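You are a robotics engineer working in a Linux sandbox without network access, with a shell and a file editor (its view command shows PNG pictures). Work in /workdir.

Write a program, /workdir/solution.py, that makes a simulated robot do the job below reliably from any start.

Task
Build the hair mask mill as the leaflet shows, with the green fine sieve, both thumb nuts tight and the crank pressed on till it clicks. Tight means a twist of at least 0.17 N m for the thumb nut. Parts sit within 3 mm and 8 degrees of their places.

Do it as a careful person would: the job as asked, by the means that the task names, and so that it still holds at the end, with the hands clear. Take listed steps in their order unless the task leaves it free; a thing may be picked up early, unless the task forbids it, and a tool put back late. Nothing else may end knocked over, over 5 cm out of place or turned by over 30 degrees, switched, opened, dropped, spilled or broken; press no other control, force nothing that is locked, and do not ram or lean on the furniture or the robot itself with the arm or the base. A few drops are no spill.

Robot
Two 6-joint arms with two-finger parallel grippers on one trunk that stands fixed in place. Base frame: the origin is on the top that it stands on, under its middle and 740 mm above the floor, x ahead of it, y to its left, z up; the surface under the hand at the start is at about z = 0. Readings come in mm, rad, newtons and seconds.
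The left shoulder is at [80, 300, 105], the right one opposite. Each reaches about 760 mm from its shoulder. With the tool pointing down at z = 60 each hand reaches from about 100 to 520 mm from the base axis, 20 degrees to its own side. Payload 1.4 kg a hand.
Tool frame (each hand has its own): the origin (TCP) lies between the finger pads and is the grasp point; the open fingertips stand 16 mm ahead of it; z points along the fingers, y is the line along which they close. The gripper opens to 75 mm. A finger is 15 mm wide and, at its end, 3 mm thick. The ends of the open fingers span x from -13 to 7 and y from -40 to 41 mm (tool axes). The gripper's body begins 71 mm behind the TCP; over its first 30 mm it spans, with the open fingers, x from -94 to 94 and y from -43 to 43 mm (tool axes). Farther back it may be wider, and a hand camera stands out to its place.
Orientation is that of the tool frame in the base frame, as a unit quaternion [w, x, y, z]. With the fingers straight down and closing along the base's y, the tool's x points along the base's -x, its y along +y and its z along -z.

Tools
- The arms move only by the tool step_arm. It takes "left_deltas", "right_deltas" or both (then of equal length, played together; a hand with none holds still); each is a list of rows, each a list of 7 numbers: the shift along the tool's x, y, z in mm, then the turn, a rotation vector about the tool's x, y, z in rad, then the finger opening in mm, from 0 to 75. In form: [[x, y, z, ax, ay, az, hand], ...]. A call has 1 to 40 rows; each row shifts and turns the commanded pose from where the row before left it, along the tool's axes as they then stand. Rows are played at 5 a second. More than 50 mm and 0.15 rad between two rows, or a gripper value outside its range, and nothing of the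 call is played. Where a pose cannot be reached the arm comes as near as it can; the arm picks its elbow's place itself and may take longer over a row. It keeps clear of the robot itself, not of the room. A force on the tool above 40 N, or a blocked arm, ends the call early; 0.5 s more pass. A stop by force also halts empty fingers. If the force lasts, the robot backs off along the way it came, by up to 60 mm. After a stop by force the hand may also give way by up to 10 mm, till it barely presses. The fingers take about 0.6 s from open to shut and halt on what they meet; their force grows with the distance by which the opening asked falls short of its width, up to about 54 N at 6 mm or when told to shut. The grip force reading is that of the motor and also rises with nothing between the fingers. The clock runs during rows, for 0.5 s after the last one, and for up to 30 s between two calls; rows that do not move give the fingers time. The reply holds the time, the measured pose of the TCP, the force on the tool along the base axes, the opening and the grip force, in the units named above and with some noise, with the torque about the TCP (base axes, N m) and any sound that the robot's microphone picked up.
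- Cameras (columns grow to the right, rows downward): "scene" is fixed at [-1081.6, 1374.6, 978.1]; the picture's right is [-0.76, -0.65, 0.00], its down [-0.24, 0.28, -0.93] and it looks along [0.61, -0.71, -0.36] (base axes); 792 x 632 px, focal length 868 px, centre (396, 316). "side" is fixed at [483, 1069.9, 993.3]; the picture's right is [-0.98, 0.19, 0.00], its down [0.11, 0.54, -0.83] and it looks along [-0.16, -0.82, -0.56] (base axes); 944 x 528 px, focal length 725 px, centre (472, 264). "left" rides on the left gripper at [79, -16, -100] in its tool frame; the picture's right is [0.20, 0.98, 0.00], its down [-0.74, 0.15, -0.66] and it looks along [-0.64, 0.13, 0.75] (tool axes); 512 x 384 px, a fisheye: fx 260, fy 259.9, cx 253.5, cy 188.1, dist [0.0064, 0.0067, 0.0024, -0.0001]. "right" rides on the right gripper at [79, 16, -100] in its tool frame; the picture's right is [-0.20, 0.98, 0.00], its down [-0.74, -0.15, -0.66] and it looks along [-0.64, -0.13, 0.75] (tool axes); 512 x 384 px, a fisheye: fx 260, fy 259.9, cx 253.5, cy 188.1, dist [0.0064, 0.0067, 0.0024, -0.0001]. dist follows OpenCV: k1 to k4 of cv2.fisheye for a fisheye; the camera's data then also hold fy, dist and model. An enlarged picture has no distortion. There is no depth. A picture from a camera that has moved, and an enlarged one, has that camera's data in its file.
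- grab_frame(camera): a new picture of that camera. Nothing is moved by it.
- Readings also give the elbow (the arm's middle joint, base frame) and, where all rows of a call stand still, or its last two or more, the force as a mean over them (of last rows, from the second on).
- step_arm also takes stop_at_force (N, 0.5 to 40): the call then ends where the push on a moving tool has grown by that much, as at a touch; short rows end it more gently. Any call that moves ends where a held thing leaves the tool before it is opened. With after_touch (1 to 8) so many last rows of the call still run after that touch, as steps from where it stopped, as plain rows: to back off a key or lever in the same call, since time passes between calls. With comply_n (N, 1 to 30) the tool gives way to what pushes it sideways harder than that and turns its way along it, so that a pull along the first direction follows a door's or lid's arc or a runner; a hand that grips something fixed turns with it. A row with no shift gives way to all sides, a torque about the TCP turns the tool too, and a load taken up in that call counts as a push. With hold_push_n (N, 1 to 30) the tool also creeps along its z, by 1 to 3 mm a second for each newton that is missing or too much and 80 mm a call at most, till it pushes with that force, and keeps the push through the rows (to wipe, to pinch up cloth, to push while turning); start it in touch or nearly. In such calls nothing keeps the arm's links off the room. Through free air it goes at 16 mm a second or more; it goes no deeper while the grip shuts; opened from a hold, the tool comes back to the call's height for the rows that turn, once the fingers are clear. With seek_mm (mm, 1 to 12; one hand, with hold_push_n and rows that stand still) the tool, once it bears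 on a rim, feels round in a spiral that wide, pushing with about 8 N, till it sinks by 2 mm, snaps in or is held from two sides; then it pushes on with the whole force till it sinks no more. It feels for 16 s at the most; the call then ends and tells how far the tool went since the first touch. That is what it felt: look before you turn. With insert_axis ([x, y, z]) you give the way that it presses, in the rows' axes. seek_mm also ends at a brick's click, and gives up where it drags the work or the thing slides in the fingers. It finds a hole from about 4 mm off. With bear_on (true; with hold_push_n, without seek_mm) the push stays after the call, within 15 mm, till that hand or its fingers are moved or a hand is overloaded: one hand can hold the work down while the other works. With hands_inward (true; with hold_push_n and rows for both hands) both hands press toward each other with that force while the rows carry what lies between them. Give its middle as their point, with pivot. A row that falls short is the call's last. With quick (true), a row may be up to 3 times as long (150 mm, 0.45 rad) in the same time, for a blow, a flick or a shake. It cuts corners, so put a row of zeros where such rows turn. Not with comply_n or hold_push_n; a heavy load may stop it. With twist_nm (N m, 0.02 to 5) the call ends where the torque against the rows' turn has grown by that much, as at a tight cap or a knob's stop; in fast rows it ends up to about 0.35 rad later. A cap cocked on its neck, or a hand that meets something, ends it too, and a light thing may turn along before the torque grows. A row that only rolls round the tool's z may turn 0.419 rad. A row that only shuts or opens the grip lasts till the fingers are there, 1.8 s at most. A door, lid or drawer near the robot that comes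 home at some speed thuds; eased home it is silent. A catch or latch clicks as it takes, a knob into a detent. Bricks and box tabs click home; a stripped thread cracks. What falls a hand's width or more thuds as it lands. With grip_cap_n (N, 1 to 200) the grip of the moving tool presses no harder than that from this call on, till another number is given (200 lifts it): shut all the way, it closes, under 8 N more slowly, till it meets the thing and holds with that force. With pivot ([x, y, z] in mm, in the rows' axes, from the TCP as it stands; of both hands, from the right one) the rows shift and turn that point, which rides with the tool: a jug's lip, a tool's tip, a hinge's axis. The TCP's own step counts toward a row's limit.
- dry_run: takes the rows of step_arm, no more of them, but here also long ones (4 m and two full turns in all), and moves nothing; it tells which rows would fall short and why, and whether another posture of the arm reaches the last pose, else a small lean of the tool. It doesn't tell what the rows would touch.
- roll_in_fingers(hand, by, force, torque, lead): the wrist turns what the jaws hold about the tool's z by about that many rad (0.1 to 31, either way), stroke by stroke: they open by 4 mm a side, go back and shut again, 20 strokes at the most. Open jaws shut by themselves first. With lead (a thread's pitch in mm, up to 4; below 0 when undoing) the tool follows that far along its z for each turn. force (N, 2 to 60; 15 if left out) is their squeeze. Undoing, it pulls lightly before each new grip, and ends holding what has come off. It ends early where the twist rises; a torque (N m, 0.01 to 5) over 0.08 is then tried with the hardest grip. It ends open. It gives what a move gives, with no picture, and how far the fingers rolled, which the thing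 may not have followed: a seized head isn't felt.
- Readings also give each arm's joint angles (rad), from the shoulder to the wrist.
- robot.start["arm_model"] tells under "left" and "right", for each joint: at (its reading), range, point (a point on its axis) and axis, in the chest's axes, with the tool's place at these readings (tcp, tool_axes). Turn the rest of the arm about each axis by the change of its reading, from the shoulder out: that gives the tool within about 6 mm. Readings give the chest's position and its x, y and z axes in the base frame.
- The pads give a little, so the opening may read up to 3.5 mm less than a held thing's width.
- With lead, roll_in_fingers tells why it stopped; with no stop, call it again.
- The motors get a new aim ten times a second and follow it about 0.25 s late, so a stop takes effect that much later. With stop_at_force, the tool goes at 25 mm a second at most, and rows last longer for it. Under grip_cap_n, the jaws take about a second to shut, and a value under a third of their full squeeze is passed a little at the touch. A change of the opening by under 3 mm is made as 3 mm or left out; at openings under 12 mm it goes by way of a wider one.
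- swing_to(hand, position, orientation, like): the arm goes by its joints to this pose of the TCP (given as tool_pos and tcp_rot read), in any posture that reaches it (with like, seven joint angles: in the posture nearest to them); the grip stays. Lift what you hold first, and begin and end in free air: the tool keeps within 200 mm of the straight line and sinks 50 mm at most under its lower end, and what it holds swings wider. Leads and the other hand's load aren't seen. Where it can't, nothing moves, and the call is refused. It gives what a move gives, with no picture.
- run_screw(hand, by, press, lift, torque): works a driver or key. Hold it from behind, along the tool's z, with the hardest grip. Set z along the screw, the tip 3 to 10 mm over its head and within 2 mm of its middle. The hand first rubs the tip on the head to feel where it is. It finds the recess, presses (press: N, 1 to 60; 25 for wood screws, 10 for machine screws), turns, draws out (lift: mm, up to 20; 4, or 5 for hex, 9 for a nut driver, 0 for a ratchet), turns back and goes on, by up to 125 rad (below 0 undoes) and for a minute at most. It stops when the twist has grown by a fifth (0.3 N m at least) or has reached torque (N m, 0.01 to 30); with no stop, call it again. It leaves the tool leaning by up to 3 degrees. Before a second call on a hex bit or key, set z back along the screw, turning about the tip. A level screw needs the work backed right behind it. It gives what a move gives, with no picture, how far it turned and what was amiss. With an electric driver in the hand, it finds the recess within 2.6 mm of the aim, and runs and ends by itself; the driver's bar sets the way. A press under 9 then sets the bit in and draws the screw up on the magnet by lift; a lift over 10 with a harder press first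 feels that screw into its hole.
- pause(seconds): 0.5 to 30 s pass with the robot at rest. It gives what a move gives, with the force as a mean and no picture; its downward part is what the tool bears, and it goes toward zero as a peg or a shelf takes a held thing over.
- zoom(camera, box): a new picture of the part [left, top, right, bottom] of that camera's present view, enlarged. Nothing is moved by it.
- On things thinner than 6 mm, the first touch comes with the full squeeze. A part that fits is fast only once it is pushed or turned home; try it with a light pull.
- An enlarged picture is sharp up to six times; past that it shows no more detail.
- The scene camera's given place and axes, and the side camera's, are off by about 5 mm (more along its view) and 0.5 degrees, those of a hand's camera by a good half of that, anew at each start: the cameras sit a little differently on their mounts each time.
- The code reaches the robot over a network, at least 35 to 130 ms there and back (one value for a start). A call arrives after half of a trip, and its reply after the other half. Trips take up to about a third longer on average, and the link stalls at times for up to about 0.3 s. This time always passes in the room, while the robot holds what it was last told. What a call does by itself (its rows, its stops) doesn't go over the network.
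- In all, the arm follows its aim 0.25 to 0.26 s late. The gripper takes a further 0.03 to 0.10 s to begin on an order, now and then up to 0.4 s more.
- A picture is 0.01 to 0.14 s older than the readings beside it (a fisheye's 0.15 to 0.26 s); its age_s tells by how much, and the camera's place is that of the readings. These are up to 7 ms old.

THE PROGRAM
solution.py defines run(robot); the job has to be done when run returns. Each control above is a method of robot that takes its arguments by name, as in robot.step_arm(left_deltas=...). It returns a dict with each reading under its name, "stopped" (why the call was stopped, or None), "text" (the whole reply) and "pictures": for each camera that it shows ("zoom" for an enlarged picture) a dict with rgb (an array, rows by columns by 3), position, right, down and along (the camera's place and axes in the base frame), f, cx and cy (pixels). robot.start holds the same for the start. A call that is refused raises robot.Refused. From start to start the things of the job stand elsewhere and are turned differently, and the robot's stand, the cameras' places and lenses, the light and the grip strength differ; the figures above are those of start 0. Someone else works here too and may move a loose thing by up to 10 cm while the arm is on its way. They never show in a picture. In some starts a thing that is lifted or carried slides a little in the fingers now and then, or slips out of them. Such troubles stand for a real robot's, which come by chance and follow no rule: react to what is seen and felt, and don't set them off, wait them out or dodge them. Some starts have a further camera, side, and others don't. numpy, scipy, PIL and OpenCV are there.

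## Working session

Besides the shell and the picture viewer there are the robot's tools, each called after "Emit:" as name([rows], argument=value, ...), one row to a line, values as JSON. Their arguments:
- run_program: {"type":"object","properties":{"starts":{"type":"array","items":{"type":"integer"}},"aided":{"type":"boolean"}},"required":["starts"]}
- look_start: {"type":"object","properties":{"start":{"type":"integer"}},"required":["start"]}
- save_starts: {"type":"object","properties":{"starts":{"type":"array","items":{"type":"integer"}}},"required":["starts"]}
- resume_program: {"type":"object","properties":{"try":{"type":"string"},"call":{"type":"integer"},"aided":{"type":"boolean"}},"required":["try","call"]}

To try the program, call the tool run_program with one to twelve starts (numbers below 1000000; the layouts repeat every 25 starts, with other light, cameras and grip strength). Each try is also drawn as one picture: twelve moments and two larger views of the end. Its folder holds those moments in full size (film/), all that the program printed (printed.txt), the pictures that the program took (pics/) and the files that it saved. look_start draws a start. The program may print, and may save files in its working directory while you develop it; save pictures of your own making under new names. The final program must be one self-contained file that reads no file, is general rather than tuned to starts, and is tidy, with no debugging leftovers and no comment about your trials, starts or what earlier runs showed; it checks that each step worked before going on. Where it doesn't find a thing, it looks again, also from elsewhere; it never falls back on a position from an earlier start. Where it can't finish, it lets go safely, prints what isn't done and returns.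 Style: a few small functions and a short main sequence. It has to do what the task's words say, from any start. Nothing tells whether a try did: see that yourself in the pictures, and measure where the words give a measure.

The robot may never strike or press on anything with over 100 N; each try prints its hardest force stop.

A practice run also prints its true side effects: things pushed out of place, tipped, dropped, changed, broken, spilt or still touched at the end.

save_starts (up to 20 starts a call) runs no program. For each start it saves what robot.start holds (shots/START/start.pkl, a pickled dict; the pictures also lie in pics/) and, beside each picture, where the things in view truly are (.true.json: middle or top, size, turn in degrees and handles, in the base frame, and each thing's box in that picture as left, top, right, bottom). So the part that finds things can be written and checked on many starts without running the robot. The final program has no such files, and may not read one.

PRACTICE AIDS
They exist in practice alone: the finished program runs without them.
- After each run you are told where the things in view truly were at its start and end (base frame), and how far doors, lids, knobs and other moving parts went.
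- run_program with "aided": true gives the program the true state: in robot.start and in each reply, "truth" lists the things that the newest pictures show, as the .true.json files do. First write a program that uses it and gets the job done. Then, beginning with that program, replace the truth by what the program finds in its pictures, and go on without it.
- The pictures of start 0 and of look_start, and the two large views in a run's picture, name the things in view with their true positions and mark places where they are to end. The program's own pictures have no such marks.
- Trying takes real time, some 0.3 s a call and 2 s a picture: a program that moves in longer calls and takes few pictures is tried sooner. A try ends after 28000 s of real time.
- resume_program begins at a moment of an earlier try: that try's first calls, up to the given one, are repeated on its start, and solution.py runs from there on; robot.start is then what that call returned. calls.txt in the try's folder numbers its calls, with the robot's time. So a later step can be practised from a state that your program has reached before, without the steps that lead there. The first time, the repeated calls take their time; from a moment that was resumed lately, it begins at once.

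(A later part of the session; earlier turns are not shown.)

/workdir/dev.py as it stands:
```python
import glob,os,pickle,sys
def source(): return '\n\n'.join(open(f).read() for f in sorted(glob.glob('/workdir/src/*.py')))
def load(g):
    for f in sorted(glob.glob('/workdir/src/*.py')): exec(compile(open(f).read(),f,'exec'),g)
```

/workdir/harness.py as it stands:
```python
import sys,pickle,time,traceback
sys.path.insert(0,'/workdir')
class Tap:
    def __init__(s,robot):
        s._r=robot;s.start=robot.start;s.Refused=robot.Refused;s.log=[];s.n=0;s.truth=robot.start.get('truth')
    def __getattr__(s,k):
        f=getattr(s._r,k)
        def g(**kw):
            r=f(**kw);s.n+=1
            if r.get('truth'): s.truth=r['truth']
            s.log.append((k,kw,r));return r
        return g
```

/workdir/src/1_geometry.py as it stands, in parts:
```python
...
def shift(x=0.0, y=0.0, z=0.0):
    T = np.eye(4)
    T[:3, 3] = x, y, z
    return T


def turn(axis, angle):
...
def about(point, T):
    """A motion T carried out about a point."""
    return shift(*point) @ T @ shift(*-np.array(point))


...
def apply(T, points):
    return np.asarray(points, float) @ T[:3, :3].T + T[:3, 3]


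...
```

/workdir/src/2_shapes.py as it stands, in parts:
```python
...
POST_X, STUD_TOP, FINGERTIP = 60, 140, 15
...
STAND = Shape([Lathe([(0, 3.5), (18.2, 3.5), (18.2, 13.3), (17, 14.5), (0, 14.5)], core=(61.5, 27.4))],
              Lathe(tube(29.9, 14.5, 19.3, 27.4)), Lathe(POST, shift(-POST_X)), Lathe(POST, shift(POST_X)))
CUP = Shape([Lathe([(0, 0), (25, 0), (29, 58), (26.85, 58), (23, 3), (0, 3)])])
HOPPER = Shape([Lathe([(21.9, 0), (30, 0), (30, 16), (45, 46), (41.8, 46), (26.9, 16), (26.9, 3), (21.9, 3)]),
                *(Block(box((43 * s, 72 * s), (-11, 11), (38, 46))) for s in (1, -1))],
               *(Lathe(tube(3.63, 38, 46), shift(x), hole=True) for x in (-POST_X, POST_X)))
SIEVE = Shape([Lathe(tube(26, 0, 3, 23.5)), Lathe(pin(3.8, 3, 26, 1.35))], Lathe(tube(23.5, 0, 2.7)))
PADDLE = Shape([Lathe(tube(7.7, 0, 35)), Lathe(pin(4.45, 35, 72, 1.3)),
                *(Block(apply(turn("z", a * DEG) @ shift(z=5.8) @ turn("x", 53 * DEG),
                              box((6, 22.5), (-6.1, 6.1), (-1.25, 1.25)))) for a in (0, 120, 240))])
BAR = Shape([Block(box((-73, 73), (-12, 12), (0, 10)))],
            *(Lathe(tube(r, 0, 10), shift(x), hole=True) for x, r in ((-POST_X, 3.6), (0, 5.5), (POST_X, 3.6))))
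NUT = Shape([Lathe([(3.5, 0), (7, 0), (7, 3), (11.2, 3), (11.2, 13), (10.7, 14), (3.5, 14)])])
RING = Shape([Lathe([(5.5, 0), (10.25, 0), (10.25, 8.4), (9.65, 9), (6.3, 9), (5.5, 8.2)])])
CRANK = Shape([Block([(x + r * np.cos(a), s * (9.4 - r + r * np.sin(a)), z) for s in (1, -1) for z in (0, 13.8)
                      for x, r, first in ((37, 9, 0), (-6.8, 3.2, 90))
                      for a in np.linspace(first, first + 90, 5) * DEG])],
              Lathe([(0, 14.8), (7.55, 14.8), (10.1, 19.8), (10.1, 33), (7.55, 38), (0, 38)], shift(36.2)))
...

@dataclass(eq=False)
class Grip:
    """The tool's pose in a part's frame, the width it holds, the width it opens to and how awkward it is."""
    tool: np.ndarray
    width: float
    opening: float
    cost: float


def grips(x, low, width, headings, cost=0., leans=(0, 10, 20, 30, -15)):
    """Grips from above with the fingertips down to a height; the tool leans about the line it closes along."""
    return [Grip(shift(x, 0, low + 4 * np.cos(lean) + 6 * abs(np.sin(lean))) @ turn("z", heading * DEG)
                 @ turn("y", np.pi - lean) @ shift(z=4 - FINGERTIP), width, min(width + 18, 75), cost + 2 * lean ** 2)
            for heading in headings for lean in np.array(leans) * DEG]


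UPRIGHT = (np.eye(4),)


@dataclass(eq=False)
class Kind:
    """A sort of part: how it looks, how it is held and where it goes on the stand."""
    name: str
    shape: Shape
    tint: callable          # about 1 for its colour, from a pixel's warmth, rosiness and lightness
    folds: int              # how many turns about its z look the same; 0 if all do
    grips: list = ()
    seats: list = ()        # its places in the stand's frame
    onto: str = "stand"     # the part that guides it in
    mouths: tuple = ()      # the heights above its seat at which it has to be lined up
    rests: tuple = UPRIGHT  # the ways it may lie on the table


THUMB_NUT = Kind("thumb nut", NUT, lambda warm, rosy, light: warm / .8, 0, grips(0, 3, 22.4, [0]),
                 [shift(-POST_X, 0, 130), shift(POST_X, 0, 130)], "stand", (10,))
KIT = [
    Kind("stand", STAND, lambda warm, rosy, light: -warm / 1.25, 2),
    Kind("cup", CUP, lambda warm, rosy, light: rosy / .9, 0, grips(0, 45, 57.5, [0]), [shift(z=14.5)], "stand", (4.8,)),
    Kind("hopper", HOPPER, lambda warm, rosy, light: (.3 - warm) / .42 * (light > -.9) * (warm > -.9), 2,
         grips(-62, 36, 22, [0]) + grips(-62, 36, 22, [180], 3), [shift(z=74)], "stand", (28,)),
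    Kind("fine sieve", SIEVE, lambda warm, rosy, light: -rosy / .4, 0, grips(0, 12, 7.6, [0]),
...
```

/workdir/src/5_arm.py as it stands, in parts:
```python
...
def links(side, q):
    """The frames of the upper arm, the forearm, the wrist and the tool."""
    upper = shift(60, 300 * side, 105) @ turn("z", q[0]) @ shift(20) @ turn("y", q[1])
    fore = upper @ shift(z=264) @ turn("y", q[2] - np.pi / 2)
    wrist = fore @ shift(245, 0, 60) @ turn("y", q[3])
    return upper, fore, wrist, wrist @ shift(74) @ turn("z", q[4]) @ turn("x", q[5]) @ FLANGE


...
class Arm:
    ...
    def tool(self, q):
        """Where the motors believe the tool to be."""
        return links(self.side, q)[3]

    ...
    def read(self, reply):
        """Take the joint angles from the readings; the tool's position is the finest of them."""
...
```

```bash
cd /workdir && cat solution.py; python3 - <<'EOF'
import dev;dev.load(globals())
np.set_printoptions(precision=2,suppress=True,linewidth=200)
print(links(-1,PARKED)[3])
for q in [[-0.05,-0.24,1.72,1.37,0.66,0.82],[0.82,0.1,1.07,1.3,0.45,1.46],[0.71,-0.02,1.78,0.41,0.46,1.89],[-0.14,-0.06,1.73,1.24,0.58,1.93],[0.42,-0.36,1.98,1.38,0.56,1.92],[0.16,-0.81,2.09,1.08,-0.49,1.7],[0.38,-0.18,1.92,1.39,-0.81,-1.7]]:
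    print(links(-1,np.array(q))[3][:3,[3,2]].T.ravel())
EOF
cat lay.py; cat runs/014_start3/calls.txt | head -20; ls runs/014_start3
```

```text
import sys;sys.path.insert(0,'/workdir')
import dev,pickle;dev.load(globals())
from harness import Tap
P=np.array([[-0.05, -0.24, 1.72, 1.37, 0.66, 0.82], [0.82, 0.1, 1.07, 1.3, 0.45, 1.46], [0.71, -0.02, 1.78, 0.41, 0.46, 1.89], [-0.14, -0.06, 1.73, 1.24, 0.58, 1.93], [0.42, -0.36, 1.98, 1.38, 0.56, 1.92], [0.16, -0.81, 2.09, 1.08, -0.49, 1.7], [0.38, -0.18, 1.92, 1.39, -0.81, -1.7]])
def run(robot):
    robot=Tap(robot);out=[];E=[]
    try:
        arms=[Arm(robot,'right',-1),Arm(robot,'left',1)]
        for a in arms: a.follow([a.q-[0,.35,0,0,0,0],np.array([0,-.6,1.95,1.3,0,0])])
        for a in arms:
            m=np.array([-a.side,1,1,1,-a.side,-a.side])
            a.picture([150,110,370,260]);out.append(dict(side=a.side,q=a.q,w=a.width,data=robot.log[-1][2]['pictures']['zoom'],tag='finger',mount=a.mount))
            for k,q in enumerate(P):
                a.follow([q*m],0);E.append(np.degrees(q*m-a.q))
                a.picture();out.append(dict(side=a.side,q=a.q,w=a.width,data=robot.log[-1][2]['pictures'][a.name],truth=robot.truth,tag='survey',mount=a.mount))
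            a.follow([np.array([0,-.6,1.95,1.3,0,0])])
        print(np.sqrt(np.mean(np.square(E),0)).round(2))
    finally: pickle.dump(out,open('log.pkl','wb'))
[[  -0.88    0.      0.47  231.49]
 [   0.      1.      0.   -300.  ]
 [  -0.47    0.     -0.88  202.48]
 [   0.      0.      0.      1.  ]]
[ 286.51 -183.8   256.96    0.26    0.6    -0.76]
[232.18  48.28 355.22   0.06   0.71  -0.7 ]
[323.63  73.31 277.88   0.27   0.82  -0.51]
[ 387.16 -219.27  222.07    0.27    0.52   -0.81]
[207.64 -98.96 211.07  -0.11   0.53  -0.84]
[ 283.8  -304.16  247.5     0.69   -0.37   -0.63]
[ 331.13 -353.8   225.64    0.28   -0.67   -0.69]
import json,glob,pickle,sys
import numpy as np
def things(s):
    T={}
    for f in glob.glob(f'shots/{s}/pics/*.true.json'):
        for t in json.load(open(f))['things']:
            T[(t['name'],tuple(t['centre']))]=t
    return list(T.values())
if __name__=='__main__':
  for s in range(28):
    d=pickle.load(open(f'shots/{s}/start.pkl','rb'))
    print('==',s,{c:np.round(p['position']).tolist() for c,p in d['pictures'].items()})
    print('   ','; '.join(f"{t['name']} {t['centre'][0]:.0f},{t['centre'][1]:.0f},{t['centre'][2]:.0f} y{t['yaw']:.0f}"+(f" t{t['tilt']}" if t['tilt'] else '') for t in sorted(things(s),key=lambda t:t['name']) if 'comb' not in t['name']))
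1 0.8 s swing_to
2 1.6 s swing_to
3 5.3 s step_arm
4 8.9 s step_arm
5 8.9 s zoom
6 12.3 s step_arm
7 12.4 s grab_frame
8 16.0 s step_arm
9 16.0 s grab_frame
10 19.4 s step_arm
11 19.5 s grab_frame
12 22.9 s step_arm
13 23.0 s grab_frame
14 25.8 s step_arm
15 25.8 s grab_frame
16 30.8 s step_arm
17 30.9 s grab_frame
18 39.5 s step_arm
19 43.5 s step_arm
20 43.5 s grab_frame
calls.txt
film
film.png
log.pkl
pics
printed.txt
solution.py
```

```bash
cd /workdir && python3 - <<'EOF'
def sub(f,a,b):
    s=open(f).read(); assert s.count(a)==1,(f,a,s.count(a)); open(f,'w').write(s.replace(a,b))
f='src/2_shapes.py'
s=open(f).read()
s=s[:s.index('@dataclass(eq=False)\nclass Grip')]+'''@dataclass(eq=False)
class Grip:
    """The tool's pose in a part's frame, the width it holds, the width it opens to and how awkward it is."""
    tool: np.ndarray
    width: float
    opening: float
    cost: float
    tilt: np.ndarray = None  # for a grip that only turns a part up: how far short of upright it sets it down


def grips(x, low, width, headings, cost=0., leans=(0, 10, 20, 30, -15)):
    """Grips from above with the fingertips down to a height; the tool leans about the line it closes along."""
    return [Grip(shift(x, 0, low + 4 * np.cos(lean) + 6 * abs(np.sin(lean))) @ turn("z", heading * DEG)
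                 @ turn("y", np.pi - lean) @ shift(z=4 - FINGERTIP), width, min(width + 18, 75), cost + 2 * lean ** 2)
            for heading in headings for lean in np.array(leans) * DEG]


def knob_grips():
    """Grips that turn the crank from its side nearly upright, so that it drops onto its underside."""
    return [Grip(shift(36.2, 0, 27) @ turn("x", side * slant * DEG) @ turn("z", heading * DEG) @ turn("y", np.pi)
                 @ shift(z=5 - FINGERTIP), 20.2, 38, 0., about((0, -9.4 * side, 0), turn("x", -side * 15 * DEG) @ np.eye(4)))
            for side in (1, -1) for heading in (90, -90) for slant in (50, 57, 64)]


UPRIGHT = (np.eye(4),)


@dataclass(eq=False)
class Kind:
    """A sort of part: how it looks, how it is held and where it goes on the stand."""
    name: str
    shape: Shape
    tint: callable          # about 1 for its colour, from a pixel's warmth, rosiness and lightness
    folds: int              # how many turns about its z look the same; 0 if all do
    grips: list = ()
    seats: list = ()        # its places in the stand's frame
    mouths: tuple = ()      # the heights above its seat at which it has to be lined up, and with which part
    rests: tuple = UPRIGHT  # the ways it may lie on the table
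    squeeze: float = 35


THUMB_NUT = Kind("thumb nut", NUT, lambda warm, rosy, light: warm / .8, 0, grips(0, 3, 22.4, [0]),
                 [shift(-POST_X, 0, 130), shift(POST_X, 0, 130)], [(10, "stand")])
KIT = [
    Kind("stand", STAND, lambda warm, rosy, light: -warm / 1.25, 2),
    Kind("cup", CUP, lambda warm, rosy, light: rosy / .9, 0, grips(0, 45, 57.5, [0]),
         [shift(z=14.5)], [(4.8, "stand")], squeeze=20),
    Kind("hopper", HOPPER, lambda warm, rosy, light: (.3 - warm) / .42 * (light > -.9) * (warm > -.9), 2,
         grips(-62, 36, 22, [0]) + grips(-62, 36, 22, [180], 3), [shift(z=74)], [(28, "stand")]),
    Kind("fine sieve", SIEVE, lambda warm, rosy, light: -rosy / .4, 0, grips(0, 12, 7.6, [0]),
         [shift(z=77)], [(13, "hopper")]),
    Kind("paddle", PADDLE, lambda warm, rosy, light: -light / .9, 3, grips(0, 21, 15.4, range(0, 120, 15)),
         [shift(z=80) @ turn("z", -90 * DEG)], [(23, "fine sieve")]),
    Kind("bridge bar", BAR, lambda warm, rosy, light: warm / .9, 2, grips(0, 1.8, 24, [0]),
         [shift(z=120)], [(32, "paddle"), (20, "stand")]),
    THUMB_NUT,
    THUMB_NUT,
    Kind("spacer ring", RING, lambda warm, rosy, light: -warm / 1.1 * (rosy < .4), 0, grips(0, 1.8, 20.5, [0]),
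         [shift(z=130)], [(22, "paddle")]),
    Kind("crank", CRANK, lambda warm, rosy, light: -rosy / .9, 1, grips(2, 2.5, 18.8, [0, 180]) + knob_grips(),
         [shift(z=139)], [(13, "paddle")], (*UPRIGHT, *(shift(z=9.7) @ turn("x", s * 90 * DEG) for s in (1, -1)))),
]
'''
open(f,'w').write(s)
EOF
python3 - <<'EOF'
import dev;dev.load(globals())
np.set_printoptions(precision=2,suppress=True,linewidth=200)
for g in knob_grips()[::3]:
    print('tool z in crank',g.tool[:3,2],'tilted',(g.tilt@g.tool)[:3,2],'low',apply(g.tilt,CRANK.points)[:,2].min(), [ (r@g.tool)[:3,2] for r in KIT[-1].rests[1:]])
EOF
```

```text
tool z in crank [ 0.    0.77 -0.64] tilted [ 0.    0.57 -0.82] low -4.86579804792739 [array([0.  , 0.64, 0.77]), array([ 0.  , -0.64, -0.77])]
tool z in crank [ 0.    0.77 -0.64] tilted [ 0.    0.57 -0.82] low -4.86579804792739 [array([0.  , 0.64, 0.77]), array([ 0.  , -0.64, -0.77])]
tool z in crank [ 0.   -0.77 -0.64] tilted [ 0.   -0.57 -0.82] low -4.86579804792739 [array([ 0.  ,  0.64, -0.77]), array([ 0.  , -0.64,  0.77])]
tool z in crank [ 0.   -0.77 -0.64] tilted [ 0.   -0.57 -0.82] low -4.86579804792739 [array([ 0.  ,  0.64, -0.77]), array([ 0.  , -0.64,  0.77])]
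```

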